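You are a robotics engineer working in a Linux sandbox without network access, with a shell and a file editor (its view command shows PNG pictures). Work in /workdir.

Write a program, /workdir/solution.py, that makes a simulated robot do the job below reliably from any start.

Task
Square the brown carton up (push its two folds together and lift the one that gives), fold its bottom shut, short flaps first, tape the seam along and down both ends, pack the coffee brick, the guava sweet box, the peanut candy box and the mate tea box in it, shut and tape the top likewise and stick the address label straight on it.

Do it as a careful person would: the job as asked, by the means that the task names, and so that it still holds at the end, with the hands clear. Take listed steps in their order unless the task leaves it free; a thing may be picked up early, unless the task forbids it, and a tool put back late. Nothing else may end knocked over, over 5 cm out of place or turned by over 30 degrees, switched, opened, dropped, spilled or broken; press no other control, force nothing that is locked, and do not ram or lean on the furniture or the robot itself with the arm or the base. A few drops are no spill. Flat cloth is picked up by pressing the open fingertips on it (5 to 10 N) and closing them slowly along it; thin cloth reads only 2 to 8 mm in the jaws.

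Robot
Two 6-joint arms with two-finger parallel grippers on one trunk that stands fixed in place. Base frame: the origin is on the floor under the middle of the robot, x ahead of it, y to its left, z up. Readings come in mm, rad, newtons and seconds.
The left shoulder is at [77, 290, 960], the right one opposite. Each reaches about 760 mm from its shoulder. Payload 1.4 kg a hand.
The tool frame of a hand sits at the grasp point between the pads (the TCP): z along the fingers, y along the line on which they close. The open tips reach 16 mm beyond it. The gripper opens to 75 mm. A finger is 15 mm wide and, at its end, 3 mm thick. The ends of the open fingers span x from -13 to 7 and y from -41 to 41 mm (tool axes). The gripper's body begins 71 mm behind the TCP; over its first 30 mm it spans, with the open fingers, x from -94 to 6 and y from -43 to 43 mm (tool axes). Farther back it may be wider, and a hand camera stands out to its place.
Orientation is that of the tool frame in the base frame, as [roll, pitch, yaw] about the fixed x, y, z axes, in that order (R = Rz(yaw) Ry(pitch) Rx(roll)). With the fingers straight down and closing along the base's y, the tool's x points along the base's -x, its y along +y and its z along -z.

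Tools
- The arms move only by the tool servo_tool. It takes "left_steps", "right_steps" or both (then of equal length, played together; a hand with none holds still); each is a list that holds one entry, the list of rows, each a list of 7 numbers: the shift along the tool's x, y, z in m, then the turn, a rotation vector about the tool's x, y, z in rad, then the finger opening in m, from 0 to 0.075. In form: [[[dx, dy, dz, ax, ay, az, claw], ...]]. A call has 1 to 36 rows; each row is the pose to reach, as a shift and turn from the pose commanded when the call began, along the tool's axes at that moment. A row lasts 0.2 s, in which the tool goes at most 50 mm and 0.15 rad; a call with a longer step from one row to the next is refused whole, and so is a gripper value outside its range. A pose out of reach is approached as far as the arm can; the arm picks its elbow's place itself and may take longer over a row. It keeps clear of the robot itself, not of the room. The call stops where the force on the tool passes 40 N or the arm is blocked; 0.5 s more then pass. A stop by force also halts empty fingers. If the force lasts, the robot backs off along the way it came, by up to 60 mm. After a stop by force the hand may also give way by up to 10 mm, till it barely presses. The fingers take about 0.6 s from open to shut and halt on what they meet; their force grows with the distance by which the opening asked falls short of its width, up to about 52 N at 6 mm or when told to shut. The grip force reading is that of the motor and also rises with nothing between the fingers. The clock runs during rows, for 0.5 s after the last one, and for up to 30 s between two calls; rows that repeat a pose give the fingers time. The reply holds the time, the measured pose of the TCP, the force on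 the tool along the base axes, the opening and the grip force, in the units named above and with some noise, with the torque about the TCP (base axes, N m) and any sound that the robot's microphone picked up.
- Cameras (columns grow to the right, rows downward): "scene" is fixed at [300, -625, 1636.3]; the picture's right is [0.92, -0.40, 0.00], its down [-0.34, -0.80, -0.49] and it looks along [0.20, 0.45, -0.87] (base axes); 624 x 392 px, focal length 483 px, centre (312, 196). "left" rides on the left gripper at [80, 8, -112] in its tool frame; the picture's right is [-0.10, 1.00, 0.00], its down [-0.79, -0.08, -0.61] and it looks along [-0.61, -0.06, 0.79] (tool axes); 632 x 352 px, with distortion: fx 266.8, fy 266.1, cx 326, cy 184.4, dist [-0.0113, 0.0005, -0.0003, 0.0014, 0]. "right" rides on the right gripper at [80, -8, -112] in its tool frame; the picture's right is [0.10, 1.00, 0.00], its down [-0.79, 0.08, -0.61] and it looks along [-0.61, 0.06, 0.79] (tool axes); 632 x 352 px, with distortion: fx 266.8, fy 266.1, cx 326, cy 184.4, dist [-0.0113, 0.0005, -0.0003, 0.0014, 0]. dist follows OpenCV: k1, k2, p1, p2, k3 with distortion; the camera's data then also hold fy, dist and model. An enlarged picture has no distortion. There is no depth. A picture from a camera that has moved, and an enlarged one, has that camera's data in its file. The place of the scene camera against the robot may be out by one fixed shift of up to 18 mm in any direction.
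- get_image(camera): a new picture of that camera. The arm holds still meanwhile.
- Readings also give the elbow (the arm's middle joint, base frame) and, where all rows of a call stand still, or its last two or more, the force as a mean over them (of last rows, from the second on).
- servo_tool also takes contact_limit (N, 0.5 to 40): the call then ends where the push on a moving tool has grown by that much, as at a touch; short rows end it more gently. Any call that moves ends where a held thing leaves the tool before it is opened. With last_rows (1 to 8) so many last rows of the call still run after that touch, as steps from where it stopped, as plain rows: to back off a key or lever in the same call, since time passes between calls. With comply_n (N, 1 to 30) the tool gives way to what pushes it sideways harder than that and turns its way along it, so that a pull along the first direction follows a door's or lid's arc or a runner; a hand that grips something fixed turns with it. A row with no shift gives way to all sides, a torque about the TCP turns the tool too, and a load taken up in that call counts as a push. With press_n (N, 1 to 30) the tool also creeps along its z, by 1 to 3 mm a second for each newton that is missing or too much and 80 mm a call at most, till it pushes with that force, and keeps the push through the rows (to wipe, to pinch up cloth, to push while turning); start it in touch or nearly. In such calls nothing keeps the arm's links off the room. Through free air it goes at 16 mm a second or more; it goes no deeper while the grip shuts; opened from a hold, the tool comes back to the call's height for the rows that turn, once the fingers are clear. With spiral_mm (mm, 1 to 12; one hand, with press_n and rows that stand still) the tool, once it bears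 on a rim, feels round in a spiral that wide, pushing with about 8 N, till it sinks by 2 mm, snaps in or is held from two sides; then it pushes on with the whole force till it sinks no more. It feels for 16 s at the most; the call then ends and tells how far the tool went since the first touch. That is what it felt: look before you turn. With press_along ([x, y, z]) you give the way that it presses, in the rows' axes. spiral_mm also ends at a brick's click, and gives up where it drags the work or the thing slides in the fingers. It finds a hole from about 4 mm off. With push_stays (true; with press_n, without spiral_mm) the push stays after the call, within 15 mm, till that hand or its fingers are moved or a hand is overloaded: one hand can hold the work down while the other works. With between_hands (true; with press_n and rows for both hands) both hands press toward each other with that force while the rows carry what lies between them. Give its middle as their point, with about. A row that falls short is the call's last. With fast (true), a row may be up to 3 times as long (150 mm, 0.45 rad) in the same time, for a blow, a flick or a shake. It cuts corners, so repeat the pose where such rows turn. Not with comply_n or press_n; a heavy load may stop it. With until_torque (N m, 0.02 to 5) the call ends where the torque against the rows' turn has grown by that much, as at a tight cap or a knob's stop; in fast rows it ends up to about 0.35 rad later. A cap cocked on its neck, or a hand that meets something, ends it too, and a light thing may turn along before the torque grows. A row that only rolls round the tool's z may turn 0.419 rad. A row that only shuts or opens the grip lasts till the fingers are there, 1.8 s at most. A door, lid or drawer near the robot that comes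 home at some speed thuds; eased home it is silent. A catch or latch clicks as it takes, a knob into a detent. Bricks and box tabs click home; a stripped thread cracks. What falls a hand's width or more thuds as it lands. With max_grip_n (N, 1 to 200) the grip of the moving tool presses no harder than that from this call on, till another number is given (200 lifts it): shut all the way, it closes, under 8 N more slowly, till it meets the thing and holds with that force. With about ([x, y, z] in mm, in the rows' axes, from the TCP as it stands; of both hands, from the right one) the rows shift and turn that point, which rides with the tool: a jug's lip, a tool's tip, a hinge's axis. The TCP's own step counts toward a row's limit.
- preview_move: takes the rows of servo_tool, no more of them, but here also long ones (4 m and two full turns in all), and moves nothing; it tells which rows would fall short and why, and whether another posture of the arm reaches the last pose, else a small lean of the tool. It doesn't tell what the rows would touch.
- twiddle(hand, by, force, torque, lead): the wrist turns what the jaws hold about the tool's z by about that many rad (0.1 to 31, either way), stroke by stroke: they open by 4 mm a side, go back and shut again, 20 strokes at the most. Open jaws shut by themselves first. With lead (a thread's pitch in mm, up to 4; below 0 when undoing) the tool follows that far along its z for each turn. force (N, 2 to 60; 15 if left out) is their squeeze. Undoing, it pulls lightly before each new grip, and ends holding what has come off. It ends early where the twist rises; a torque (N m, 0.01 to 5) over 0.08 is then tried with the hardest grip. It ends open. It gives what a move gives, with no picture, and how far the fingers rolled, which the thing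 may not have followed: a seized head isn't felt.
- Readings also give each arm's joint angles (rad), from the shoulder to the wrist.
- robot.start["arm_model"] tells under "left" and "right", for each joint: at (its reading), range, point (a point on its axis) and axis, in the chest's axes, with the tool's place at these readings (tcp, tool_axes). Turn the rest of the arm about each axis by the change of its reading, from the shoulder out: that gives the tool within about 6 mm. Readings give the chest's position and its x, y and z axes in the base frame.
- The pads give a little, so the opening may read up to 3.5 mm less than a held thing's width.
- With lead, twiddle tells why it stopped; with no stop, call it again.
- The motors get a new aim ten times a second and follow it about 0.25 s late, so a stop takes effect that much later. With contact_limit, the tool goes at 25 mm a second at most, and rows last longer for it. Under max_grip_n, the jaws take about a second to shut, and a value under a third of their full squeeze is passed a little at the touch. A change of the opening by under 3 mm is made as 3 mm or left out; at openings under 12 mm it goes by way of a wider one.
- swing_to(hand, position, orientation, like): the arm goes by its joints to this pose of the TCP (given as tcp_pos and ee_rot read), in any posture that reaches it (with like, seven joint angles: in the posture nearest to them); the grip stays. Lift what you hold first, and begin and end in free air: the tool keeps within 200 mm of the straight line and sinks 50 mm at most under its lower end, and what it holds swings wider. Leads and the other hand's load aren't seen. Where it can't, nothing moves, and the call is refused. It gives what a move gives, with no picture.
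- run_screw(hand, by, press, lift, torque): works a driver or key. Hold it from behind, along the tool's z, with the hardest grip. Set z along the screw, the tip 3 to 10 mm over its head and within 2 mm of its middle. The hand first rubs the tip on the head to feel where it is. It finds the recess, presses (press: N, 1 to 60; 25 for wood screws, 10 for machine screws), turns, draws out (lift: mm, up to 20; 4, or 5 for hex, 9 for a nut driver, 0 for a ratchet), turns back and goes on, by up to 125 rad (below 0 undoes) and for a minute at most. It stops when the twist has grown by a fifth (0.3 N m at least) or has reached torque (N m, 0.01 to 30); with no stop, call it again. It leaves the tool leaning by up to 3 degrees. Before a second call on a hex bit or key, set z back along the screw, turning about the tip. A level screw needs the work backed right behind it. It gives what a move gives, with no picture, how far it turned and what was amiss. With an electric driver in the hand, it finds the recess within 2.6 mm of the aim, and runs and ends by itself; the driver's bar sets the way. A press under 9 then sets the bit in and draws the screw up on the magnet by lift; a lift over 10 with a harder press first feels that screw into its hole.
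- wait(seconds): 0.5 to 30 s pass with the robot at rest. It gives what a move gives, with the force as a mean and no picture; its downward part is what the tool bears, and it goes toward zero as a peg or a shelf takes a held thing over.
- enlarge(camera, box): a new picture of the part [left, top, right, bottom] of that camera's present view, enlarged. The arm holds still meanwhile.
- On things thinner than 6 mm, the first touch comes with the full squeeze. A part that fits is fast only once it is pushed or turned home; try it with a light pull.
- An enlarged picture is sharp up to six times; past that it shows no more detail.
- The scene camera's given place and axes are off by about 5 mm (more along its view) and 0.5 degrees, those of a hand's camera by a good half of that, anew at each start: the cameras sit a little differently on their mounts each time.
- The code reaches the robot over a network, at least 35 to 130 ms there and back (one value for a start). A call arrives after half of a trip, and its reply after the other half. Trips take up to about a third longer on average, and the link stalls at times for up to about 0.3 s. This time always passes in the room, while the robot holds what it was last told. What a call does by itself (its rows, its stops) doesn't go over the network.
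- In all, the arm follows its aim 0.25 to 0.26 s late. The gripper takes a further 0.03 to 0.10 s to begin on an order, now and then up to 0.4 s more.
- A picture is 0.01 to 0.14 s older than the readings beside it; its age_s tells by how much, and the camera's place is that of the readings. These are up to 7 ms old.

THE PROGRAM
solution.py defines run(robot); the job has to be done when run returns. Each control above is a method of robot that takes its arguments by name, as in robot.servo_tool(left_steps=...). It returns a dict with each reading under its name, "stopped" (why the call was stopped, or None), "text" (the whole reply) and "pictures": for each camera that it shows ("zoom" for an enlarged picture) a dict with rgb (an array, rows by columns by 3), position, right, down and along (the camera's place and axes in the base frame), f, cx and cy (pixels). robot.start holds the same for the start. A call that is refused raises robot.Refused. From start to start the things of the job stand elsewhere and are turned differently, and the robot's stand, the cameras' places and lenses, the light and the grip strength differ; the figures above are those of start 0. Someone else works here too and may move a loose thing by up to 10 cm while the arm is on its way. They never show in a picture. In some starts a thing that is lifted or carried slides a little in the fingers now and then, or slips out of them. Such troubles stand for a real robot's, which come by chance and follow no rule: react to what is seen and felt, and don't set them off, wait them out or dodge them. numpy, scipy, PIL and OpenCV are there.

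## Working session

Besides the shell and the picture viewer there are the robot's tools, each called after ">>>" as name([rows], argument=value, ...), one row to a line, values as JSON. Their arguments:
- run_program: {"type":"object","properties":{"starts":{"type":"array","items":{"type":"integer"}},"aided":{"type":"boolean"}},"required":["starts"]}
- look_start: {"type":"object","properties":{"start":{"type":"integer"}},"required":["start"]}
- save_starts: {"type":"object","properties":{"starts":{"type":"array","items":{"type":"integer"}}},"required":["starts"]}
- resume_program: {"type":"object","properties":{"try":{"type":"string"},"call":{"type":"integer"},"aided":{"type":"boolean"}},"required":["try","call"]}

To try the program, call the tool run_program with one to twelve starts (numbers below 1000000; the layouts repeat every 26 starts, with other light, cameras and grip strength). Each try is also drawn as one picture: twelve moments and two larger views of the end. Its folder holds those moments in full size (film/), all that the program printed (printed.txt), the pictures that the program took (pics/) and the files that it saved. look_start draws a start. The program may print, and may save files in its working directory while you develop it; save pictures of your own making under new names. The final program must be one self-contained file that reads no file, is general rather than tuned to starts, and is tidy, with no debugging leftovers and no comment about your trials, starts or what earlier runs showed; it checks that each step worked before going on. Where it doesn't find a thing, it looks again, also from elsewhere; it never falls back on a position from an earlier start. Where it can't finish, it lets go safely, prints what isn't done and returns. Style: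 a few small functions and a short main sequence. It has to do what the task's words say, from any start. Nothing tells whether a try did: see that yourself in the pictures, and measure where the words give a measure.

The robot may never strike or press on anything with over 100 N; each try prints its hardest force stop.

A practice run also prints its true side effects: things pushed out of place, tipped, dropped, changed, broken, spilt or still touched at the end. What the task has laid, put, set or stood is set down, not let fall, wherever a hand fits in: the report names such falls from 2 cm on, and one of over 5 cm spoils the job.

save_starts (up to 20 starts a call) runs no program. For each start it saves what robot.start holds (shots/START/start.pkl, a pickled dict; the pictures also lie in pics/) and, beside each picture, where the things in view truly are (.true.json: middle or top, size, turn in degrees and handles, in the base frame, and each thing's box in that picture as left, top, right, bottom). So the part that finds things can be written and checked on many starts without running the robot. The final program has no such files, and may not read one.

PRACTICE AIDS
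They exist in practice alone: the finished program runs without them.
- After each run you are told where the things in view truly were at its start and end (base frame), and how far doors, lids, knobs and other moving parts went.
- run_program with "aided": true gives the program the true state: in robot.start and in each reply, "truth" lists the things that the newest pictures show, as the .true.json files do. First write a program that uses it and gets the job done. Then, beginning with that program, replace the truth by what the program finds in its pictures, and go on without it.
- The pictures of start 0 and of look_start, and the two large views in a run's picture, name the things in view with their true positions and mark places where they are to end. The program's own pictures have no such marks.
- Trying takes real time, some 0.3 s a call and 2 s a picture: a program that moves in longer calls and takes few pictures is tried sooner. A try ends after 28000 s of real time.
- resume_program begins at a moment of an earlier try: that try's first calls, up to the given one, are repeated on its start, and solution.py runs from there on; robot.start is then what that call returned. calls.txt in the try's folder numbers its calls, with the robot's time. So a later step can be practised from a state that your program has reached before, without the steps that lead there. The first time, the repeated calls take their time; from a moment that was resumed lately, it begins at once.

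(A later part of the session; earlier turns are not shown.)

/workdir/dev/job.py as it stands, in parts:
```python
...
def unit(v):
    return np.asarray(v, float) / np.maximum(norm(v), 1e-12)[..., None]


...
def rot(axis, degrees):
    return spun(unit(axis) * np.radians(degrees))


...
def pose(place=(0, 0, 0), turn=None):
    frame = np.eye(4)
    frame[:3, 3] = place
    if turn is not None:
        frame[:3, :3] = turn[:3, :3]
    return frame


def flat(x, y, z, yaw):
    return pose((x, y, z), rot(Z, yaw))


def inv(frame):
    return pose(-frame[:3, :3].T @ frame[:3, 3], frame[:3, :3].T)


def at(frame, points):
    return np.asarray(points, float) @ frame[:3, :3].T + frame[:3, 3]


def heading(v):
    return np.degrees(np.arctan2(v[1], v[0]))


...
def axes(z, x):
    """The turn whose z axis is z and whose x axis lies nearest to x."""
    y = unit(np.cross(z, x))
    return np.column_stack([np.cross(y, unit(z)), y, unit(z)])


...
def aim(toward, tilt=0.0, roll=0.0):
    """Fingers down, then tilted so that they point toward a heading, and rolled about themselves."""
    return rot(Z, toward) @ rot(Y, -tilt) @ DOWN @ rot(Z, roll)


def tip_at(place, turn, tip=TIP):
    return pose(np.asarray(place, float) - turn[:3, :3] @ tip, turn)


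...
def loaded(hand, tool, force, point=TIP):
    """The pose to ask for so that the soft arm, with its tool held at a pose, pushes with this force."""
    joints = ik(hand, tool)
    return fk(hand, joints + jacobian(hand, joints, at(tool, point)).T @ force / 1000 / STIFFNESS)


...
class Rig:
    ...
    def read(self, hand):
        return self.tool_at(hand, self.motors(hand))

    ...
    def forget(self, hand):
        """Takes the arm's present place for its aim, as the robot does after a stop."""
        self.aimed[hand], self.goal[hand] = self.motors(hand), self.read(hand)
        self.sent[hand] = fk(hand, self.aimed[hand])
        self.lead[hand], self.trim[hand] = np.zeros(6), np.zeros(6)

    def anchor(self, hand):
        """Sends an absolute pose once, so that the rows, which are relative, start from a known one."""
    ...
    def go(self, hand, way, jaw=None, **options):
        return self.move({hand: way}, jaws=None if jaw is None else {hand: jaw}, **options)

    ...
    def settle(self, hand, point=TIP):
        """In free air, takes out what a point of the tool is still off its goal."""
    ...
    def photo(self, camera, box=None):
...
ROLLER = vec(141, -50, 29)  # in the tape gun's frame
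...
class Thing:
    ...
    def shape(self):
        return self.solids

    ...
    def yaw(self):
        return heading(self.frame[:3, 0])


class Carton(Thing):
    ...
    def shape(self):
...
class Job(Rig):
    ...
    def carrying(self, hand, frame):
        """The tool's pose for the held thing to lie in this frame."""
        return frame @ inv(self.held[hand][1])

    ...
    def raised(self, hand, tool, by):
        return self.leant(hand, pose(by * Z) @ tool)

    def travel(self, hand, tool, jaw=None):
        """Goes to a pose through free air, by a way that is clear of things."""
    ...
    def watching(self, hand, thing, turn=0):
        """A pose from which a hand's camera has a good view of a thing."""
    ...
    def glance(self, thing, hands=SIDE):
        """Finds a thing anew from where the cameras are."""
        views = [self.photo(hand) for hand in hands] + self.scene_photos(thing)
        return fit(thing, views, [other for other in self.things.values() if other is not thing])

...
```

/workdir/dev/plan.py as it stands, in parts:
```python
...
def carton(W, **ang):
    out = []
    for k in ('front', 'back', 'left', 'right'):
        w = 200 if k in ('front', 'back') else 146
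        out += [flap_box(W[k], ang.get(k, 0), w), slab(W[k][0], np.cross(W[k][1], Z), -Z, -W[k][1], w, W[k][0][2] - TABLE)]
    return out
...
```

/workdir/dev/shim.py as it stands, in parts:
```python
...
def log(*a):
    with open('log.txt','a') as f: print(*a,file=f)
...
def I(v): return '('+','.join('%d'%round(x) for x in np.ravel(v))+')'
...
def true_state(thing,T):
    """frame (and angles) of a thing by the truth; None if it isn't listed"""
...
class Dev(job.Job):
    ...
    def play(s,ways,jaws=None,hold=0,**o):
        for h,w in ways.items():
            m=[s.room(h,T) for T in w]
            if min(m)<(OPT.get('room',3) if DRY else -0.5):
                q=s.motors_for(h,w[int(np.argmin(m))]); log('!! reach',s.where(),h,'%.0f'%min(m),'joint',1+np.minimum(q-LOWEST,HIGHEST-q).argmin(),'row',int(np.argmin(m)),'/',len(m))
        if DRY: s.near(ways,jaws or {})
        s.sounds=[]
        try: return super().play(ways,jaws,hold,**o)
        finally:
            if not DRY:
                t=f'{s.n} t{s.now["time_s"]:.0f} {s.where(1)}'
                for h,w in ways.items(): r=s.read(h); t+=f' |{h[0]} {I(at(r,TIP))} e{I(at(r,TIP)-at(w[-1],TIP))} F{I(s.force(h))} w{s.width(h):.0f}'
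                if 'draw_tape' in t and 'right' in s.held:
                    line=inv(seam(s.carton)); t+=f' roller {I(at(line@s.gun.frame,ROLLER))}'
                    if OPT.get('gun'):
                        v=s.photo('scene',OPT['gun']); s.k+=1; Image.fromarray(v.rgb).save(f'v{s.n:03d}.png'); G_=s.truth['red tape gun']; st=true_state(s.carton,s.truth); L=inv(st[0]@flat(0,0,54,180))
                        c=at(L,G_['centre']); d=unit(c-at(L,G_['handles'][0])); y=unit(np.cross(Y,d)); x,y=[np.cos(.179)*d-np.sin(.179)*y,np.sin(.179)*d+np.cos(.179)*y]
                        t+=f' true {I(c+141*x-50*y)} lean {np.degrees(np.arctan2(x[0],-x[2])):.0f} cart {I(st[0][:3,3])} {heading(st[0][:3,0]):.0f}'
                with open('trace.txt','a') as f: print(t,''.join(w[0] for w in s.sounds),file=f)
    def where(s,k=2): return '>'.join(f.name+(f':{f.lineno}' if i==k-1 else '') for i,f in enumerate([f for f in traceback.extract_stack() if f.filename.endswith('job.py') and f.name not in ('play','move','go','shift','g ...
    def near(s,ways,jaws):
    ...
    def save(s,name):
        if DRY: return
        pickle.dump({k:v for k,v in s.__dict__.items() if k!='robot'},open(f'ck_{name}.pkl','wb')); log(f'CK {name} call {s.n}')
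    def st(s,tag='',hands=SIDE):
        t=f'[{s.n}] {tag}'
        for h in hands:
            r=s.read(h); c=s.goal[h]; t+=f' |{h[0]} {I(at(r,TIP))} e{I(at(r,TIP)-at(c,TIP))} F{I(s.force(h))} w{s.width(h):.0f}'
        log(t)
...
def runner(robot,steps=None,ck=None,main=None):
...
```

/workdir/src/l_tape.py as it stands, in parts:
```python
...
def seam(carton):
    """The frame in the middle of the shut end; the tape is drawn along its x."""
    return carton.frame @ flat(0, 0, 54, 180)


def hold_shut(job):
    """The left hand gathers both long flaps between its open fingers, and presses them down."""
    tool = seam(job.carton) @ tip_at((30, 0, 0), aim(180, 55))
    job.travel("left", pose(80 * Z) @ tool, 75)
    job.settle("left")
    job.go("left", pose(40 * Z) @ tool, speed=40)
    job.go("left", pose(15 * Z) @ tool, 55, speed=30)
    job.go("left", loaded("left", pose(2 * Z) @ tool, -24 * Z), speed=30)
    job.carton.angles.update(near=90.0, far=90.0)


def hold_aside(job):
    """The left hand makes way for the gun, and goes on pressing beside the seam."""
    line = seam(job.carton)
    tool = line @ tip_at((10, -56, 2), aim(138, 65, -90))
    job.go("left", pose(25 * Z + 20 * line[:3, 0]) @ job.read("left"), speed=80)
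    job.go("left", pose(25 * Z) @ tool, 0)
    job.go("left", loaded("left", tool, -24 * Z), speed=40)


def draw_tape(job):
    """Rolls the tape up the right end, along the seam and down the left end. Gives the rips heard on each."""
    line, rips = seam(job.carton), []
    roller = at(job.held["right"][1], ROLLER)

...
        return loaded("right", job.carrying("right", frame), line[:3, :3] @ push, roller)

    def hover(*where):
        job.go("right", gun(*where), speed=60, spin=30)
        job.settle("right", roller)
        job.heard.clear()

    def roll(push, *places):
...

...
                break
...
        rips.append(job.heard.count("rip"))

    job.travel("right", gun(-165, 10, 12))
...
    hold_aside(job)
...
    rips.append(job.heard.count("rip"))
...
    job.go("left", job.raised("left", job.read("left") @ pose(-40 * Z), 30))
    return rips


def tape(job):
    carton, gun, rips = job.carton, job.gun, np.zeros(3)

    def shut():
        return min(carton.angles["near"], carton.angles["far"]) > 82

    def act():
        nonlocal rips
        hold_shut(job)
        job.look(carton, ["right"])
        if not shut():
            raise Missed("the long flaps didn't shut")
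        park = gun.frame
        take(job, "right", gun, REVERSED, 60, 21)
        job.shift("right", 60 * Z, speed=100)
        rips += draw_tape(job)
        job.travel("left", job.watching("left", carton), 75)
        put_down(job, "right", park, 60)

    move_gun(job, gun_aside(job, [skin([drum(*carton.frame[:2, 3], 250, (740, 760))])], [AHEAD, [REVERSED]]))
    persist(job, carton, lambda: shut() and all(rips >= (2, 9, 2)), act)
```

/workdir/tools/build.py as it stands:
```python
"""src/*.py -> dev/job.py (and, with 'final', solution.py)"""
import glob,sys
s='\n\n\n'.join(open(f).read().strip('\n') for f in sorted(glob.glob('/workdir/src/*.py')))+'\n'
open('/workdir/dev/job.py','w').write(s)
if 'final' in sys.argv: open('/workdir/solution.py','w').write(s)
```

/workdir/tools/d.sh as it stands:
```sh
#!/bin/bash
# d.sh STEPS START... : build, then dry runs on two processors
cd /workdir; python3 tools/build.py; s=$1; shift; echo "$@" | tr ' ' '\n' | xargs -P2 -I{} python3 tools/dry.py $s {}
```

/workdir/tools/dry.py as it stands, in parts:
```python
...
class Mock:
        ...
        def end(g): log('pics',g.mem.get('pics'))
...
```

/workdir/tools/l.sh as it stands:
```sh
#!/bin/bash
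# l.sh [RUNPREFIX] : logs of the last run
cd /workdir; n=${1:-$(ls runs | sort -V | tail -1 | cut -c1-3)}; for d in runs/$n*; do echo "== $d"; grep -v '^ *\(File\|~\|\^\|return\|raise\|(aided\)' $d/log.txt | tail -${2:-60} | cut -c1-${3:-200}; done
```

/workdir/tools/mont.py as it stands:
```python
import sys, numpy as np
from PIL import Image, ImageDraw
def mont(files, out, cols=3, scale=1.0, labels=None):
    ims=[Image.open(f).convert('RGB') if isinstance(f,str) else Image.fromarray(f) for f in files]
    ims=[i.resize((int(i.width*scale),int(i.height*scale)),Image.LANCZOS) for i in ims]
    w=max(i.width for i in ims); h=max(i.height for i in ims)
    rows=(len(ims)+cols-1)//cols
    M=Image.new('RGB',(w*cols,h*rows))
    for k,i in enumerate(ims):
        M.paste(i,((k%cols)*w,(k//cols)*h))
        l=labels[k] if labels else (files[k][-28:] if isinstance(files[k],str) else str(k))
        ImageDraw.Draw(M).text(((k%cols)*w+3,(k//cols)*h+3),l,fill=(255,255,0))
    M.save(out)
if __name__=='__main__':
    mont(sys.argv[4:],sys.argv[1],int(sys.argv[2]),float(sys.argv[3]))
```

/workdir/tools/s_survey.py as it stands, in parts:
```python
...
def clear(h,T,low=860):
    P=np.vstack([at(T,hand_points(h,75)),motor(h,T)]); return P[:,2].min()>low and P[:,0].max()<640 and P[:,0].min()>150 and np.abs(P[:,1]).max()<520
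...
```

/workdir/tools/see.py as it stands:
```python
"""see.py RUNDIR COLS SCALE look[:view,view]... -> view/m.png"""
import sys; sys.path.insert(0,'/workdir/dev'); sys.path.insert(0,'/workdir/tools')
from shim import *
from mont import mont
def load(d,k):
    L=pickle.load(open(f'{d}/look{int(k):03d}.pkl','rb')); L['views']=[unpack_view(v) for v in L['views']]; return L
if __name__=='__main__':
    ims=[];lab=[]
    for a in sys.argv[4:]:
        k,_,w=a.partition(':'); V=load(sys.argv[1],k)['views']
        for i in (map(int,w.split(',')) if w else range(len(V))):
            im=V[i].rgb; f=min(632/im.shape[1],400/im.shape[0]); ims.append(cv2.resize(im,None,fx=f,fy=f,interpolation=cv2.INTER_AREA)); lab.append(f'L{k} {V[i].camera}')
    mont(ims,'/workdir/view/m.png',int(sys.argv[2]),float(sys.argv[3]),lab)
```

```bash
cd /workdir; python3 - <<'E'
s=open('src/l_tape.py').read()
a=s.index('def draw_tape'); b=s.index('def tape(job)')
s=s[:a]+'''def draw_tape(job):
    """Rolls the tape up the right end, along the seam and down the left end. Gives the rips heard on each."""
    line, rips = seam(job.carton), []
    roller = at(job.held["right"][1], ROLLER)

    def gun(x, z, lean, skew=0, push=(0, 0, 0)):
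        frame = line @ pose((x, 0, z), rot(Z, skew) @ rot(Y, -lean) @ axes(Y, -Z)) @ pose(-ROLLER)
        return loaded("right", job.carrying("right", frame), line[:3, :3] @ push, roller)

    def hover(*where):
        job.go("right", gun(*where), speed=60, spin=30)
        job.settle("right", roller)
        job.heard.clear()

    def roll(push, *places):
        job.go("right", [gun(*place, push=push) for place in places], speed=30, spin=25, hold=1)

    def end_face(inward, first, last):
        for force in (4, 5.5, 7):
            roll(force * inward, first)
            if "rip" in job.heard:
                break
        roll((force + 1.5) * inward, first, last)
        rips.append(job.heard.count("rip"))

    job.travel("right", gun(-165, 10, 12))
    hover(-135, -55, 12)
    end_face(X, (-116, -55, 12), (-116, -9, 12))
    job.go("right", [gun(-122, -7, 12), gun(-122, 25, 5)], speed=50)
    hover(-90, 25, 0)
    roll(-8 * Z, (-90, 12.5, 0), (-20, 12.5, 0))
    hold_aside(job)
    roll(-8 * Z, (10, 12.5, -7), (45, 12.5, -16), (75, 12.5, -26), (97, 12.5, -35))
    rips.append(job.heard.count("rip"))
    job.go("right", [gun(100, 30, -40), gun(138, 30, -56, 7)], speed=60)
    hover(138, -16, -58, 7)
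    end_face(-X, (116, -16, -58, 7), (116, -60, -58, 7))
    job.go("right", [gun(146, -60, -56, 7), gun(150, 45, -40)], speed=60)
    job.go("left", job.raised("left", job.read("left") @ pose(-40 * Z), 30))
    return rips


'''+s[b:]
s=s.replace('pose(2 * Z) @ tool, -14 * Z)','pose(2 * Z) @ tool, -24 * Z)').replace('loaded("left", tool, -15 * Z)','loaded("left", tool, -24 * Z)')
open('src/l_tape.py','w').write(s)
E
python3 tools/build.py
cat > solution.py <<'E'
import sys; sys.path.insert(0,'/workdir/dev')
from shim import *
def main(g):
    OPT['gun']=[230,60,470,230]
    tool = seam(g.carton) @ tip_at((30, 0, 0), aim(180, 55))
    g.go("left", loaded("left", pose(2 * Z) @ tool, -24 * Z), speed=30)
    log(draw_tape(g))
    g.travel("left", g.watching("left", g.carton), 75); g.travel('right',g.raised('right',pose((0,-150,0))@g.goal['right'],0)); g.glance(g.carton,['left'])
    OPT['gun']=None
    hold_shut(g); log(draw_tape(g))
    g.travel("left", g.watching("left", g.carton), 75); g.glance(g.carton,['left'])
def run(robot): runner(robot, None, '/workdir/runs/080_start9/ck_gun.pkl', main)
E
cat tools/dry.py | head -70
```

```text
"""Dry run of the job on a robot that does just what it is told: dry.py STEPS(e.g. 0-9) START..."""
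import sys,os,pickle,json
sys.path.insert(0,'/workdir/dev')
import shim
from shim import *
class Refused(Exception): pass
def layout(n):
    T={}
    for c in ('scene','left','right'):
        for t in json.load(open(f'/workdir/shots/{n%26}/pics/000_{c}.true.json'))['things']: T[t['name']]=t
    p=f'/workdir/cal/layout{n%26}.pkl'
    if os.path.exists(p): return {('brown carton '+k if 'wall' in k or 'flap' in k else k):t for k,t in pickle.load(open(p,'rb')).items()}
    mk=lambda name,c,yaw,h:T.setdefault(name,dict(name=name,centre=[c[0],c[1],740+h/2],yaw=yaw,tilt=0,size=[0,0,h]))
    L=T['address label']; mk('label feeder',vec(*L['centre'])+rot(Z,L['yaw']+90)@X*33,L['yaw'],75)
    mk('pantry tray',np.mean([T[k]['centre'] for k in GOODS],0),T['coffee brick']['yaw']-2,12)
    c=mk('brown carton',{5:(410,-250),7:(372,-215)}.get(n%26,(0,0)),{5:-90,7:-103}.get(n%26),4); R=vec(*c['centre'])+rot(Z,c['yaw'])@X*250
    mk('red tape gun',(L['centre'][0]-90,min(R[1],-330)-120) if n%26!=18 else (480,-600),0,58)
    return T
class Mock:
    Refused=Refused
    def __init__(s,n):
        s.start=pickle.load(open(f'/workdir/shots/{n%26}/start.pkl','rb')); s.start['truth']=[dict(t,name=k) for k,t in layout(n).items()]; s.t=0
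        s.cmd={h:pose(s.start[h+'_tcp_pos'],Rotation.from_euler('xyz',s.start[h+'_ee_rot']).as_matrix()) for h in SIDE}; s.w={h:75 for h in SIDE}
    def reply(s):
        r=dict(stopped=None,text='',time_s=s.t,pictures={},heard='rip, '*9)
        for h in SIDE: r.update({h+'_tcp_pos':s.cmd[h][:3,3],h+'_ee_rot':Rotation.from_matrix(s.cmd[h][:3,:3]).as_euler('xyz'),h+'_wrist_force':[0,0,0],h+'_grip_width':s.w[h]})
        return r
    def servo_tool(s,**a):
        for h in SIDE:
            if h+'_steps' in a:
                rows=np.array(a[h+'_steps'][0]); assert len(rows)<=36
                P=[np.eye(4)]+[pose(r[:3]*1000,spun(r[3:6])) for r in rows]
                for p,q in zip(P,P[1:]): d=inv(p)@q; assert norm(d[:3,3])<=50 and norm(rotvec(d))<=.15,'step'
                assert 0<=rows[:,6].min() and rows[:,6].max()<=.075
                s.cmd[h]=s.cmd[h]@P[-1]
                if rows[-1][6]>0 or s.w[h]>50.5 or not G[0].held.get(h): s.w[h]=rows[-1][6]*1000
                if 'max_grip_n' in a:
                    f=sys._getframe()
                    while f and f.f_code.co_name not in('take','pinch'): f=f.f_back
                    s.w[h]=f.f_locals.get('width',3) if f else 0
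        s.t+=len(rows)*.2+.6
        return s.reply()
    def wait(s,seconds): s.t+=seconds; return s.reply()
def quiet(s,*a,**k): s.mem['pics']=s.mem.get('pics',0)+1
if __name__=='__main__':
    shim.DRY.append(1); job.print=lambda *a:log('PRINT',*a); Dev.photo=quiet; job.FRICTION=job.FRICTION*0; job.STIFFNESS=job.STIFFNESS*(1e4 if os.environ.get('SOFT') is None else 1)
    a,b=map(int,sys.argv[1].split('-'))
    for n in sys.argv[2:]:
        d=f'/tmp/dry{n}'; os.makedirs(d,exist_ok=True); os.chdir(d); open('log.txt','w').close()
        def end(g): log('pics',g.mem.get('pics'))
        runner(Mock(int(n)),range(a,b+1),main=end)
        L=open('log.txt').read().split('\n'); out={}
        for l in L:
            if l.startswith('!!'):
                w=l.split(); key=(w[1],w[2].split(':')[0].split('>')[-1]+'T'*('(travel)' in l)); txt=re.sub(r' row.*|\(travel\)','',' '.join(w[3:])).strip()
                v=min(map(int,re.findall(r'-?\d+',txt)[:1 if w[1]=='reach' else None])); key+=(re.sub(r'-?\d+ ?','',txt),)
                if key not in out or v<out[key][0]: out[key]=(v,f"{key[1]}:{w[2].split(':')[-1]} {txt}".replace('left ','L ').replace('right ','R ').replace('joint ','j'))
            elif re.match(r'PRINT|real|pics|\w*\.?\w*(Error|Trouble|Missed)',l): out[l]=(0,l[:90])
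        print('==',n,' | '.join(v[1] for v in out.values()),flush=True)
```

```bash
cd /workdir; SOFT=1 tools/d.sh 0-3 9 14 5 3
```

```text
== 9 PRINT Once more, as the fold didn't give. | job.Trouble: the carton didn't come right in 4 tries | real 8 s, sim 155 s, 92 calls
== 14 PRINT Once more, as the fold didn't give. | job.Trouble: the carton didn't come right in 4 tries | real 9 s, sim 186 s, 92 calls
== 3 PRINT Once more, as the fold didn't give. | job.Trouble: the carton didn't come right in 4 tries | real 8 s, sim 159 s, 93 calls
== 5 PRINT Once more, as the fold didn't give. | job.Trouble: the carton didn't come right in 4 tries | real 9 s, sim 155 s, 92 calls
```

```bash
cd /workdir; tools/d.sh 0-3 9 14
```

```text
== 9 pics 41 | real 26 s, sim 377 s, 177 calls
== 14 parkT:722 L carton 1 | tape:tape R 2 j3 | draw_tape:1241 R 2 j3 | pics 41 | real 27 s, sim 396 s, 178 calls
```

>>> resume_program(try="080_start9", call=229, aided=true)

```text
start 9: the program ran to its end; ended at 536 s after 81 calls; force stops 0; side effects: wj gun is still touched; picture: runs/081_start9/film.png
truly, at the start (base frame, mm): brown carton middle [460.0, -200.0, 742.0], turned -90.0 degrees; coffee brick middle [460.0, -15.0, 764.0], turned 89.0 degrees; brown carton inside top [415.0, -200.0, 818.0], turned -90.0 degrees; guava sweet box middle [466.0, 85.0, 761.0], turned 84.0 degrees; peanut candy box middle [375.0, -11.0, 763.0], turned 86.0 degrees; mate tea box middle [380.0, 89.0, 764.0], turned 90.0 degrees; address label middle [572.0, 50.0, 815.0], turned -90.0 degrees; brown carton left bottom flap middle [375.0, -175.0, 748.0], turned to 0.0 degrees (shut 90.0, open 0.0); brown carton front bottom flap middle [371.0, -200.0, 742.0], turned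 to 0.0 degrees (shut 90.0, open 0.0); brown carton left wall middle [460.0, -175.0, 748.0], turned to 2.0 degrees (shut 90.0, open 0.0); brown carton back bottom flap middle [371.0, -350.0, 751.0], turned to 0.0 degrees (shut 90.0, open 0.0); brown carton back wall middle [460.0, -350.0, 751.0], turned to 178.0 degrees (shut 90.0, open 0.0); brown carton left top flap middle [545.0, -175.0, 748.0], turned to 0.0 degrees (shut 90.0, open 0.0); brown carton front top flap middle [549.0, -200.0, 742.0], turned to 0.0 degrees (shut 90.0, open 0.0); brown carton back top flap middle [549.0, -350.0, 751.0], turned to 0.0 degrees (shut 90.0, open 0.0); pantry tray middle [420.0, 37.0, 746.0], turned 87.0 degrees
truly, at the end (base frame, mm): brown carton middle [394.0, -261.0, 866.0], turned -31.0 degrees; coffee brick middle [460.0, -15.0, 764.0], turned 89.0 degrees; brown carton inside top [433.0, -195.0, 911.0], turned -31.0 degrees; guava sweet box middle [466.0, 85.0, 761.0], turned 84.0 degrees; peanut candy box middle [375.0, -11.0, 763.0], turned 86.0 degrees; mate tea box middle [380.0, 89.0, 764.0], turned 90.0 degrees; address label middle [572.0, 50.0, 815.0], turned -90.0 degrees; red tape gun middle [260.0, -96.0, 1105.0], turned -50.0 degrees; brown carton left bottom flap middle [380.0, -165.0, 913.0], turned to 90.0 degrees (shut 90.0, open 0.0); brown carton back bottom flap middle [459.0, -165.0, 917.0], turned to 90.3 degrees (shut 90.0, open 0.0); brown carton left wall middle [349.0, -144.0, 866.0], turned to 87.4 degrees (shut 90.0, open 0.0); brown carton back wall middle [478.0, -133.0, 866.0], turned to 92.6 degrees (shut 90.0, open 0.0); brown carton front bottom flap middle [413.0, -228.0, 917.0], turned to 90.3 degrees (shut 90.0, open 0.0);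 brown carton right bottom flap middle [491.0, -228.0, 913.0], turned to 90.0 degrees (shut 90.0, open 0.0); brown carton left top flap middle [349.0, -144.0, 782.0], turned to -0.0 degrees (shut 90.0, open 0.0); brown carton back top flap middle [478.0, -134.0, 778.0], turned to 1.8 degrees (shut 90.0, open 0.0)
truly, parts that move: brown carton left bottom flap turns from 90 (shut) to 0 (open) degrees: 0 at the start, 0 to 90 on the way, 90 at the end; brown carton front bottom flap turns from 90 (shut) to 0 (open) degrees: 0 at the start, 0 to 90.3 on the way, 90.3 at the end; brown carton left wall turns from 90 (shut) to 0 (open) degrees: 2 at the start, 2 to 87.4 on the way, 87.4 at the end; brown carton back bottom flap turns from 90 (shut) to 0 (open) degrees: 0 at the start, 0 to 90.3 on the way, 90.3 at the end; brown carton back wall turns from 90 (shut) to 0 (open) degrees: 178 at the start, 92.6 to 178 on the way, 92.6 at the end; brown carton left top flap turns from 90 (shut) to 0 (open) degrees: 0 at the start, 0 to 0 on the way, -0 at the end; brown carton front top flap turns from 90 (shut) to 0 (open) degrees: 0 at the start, 0 to 1.3 on the way, 1.3 at the end; brown carton back top flap turns from 90 (shut) to 0 (open) degrees: 0 at the start, -3.8 to 5.6 on the way, 1.8 at the end
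```

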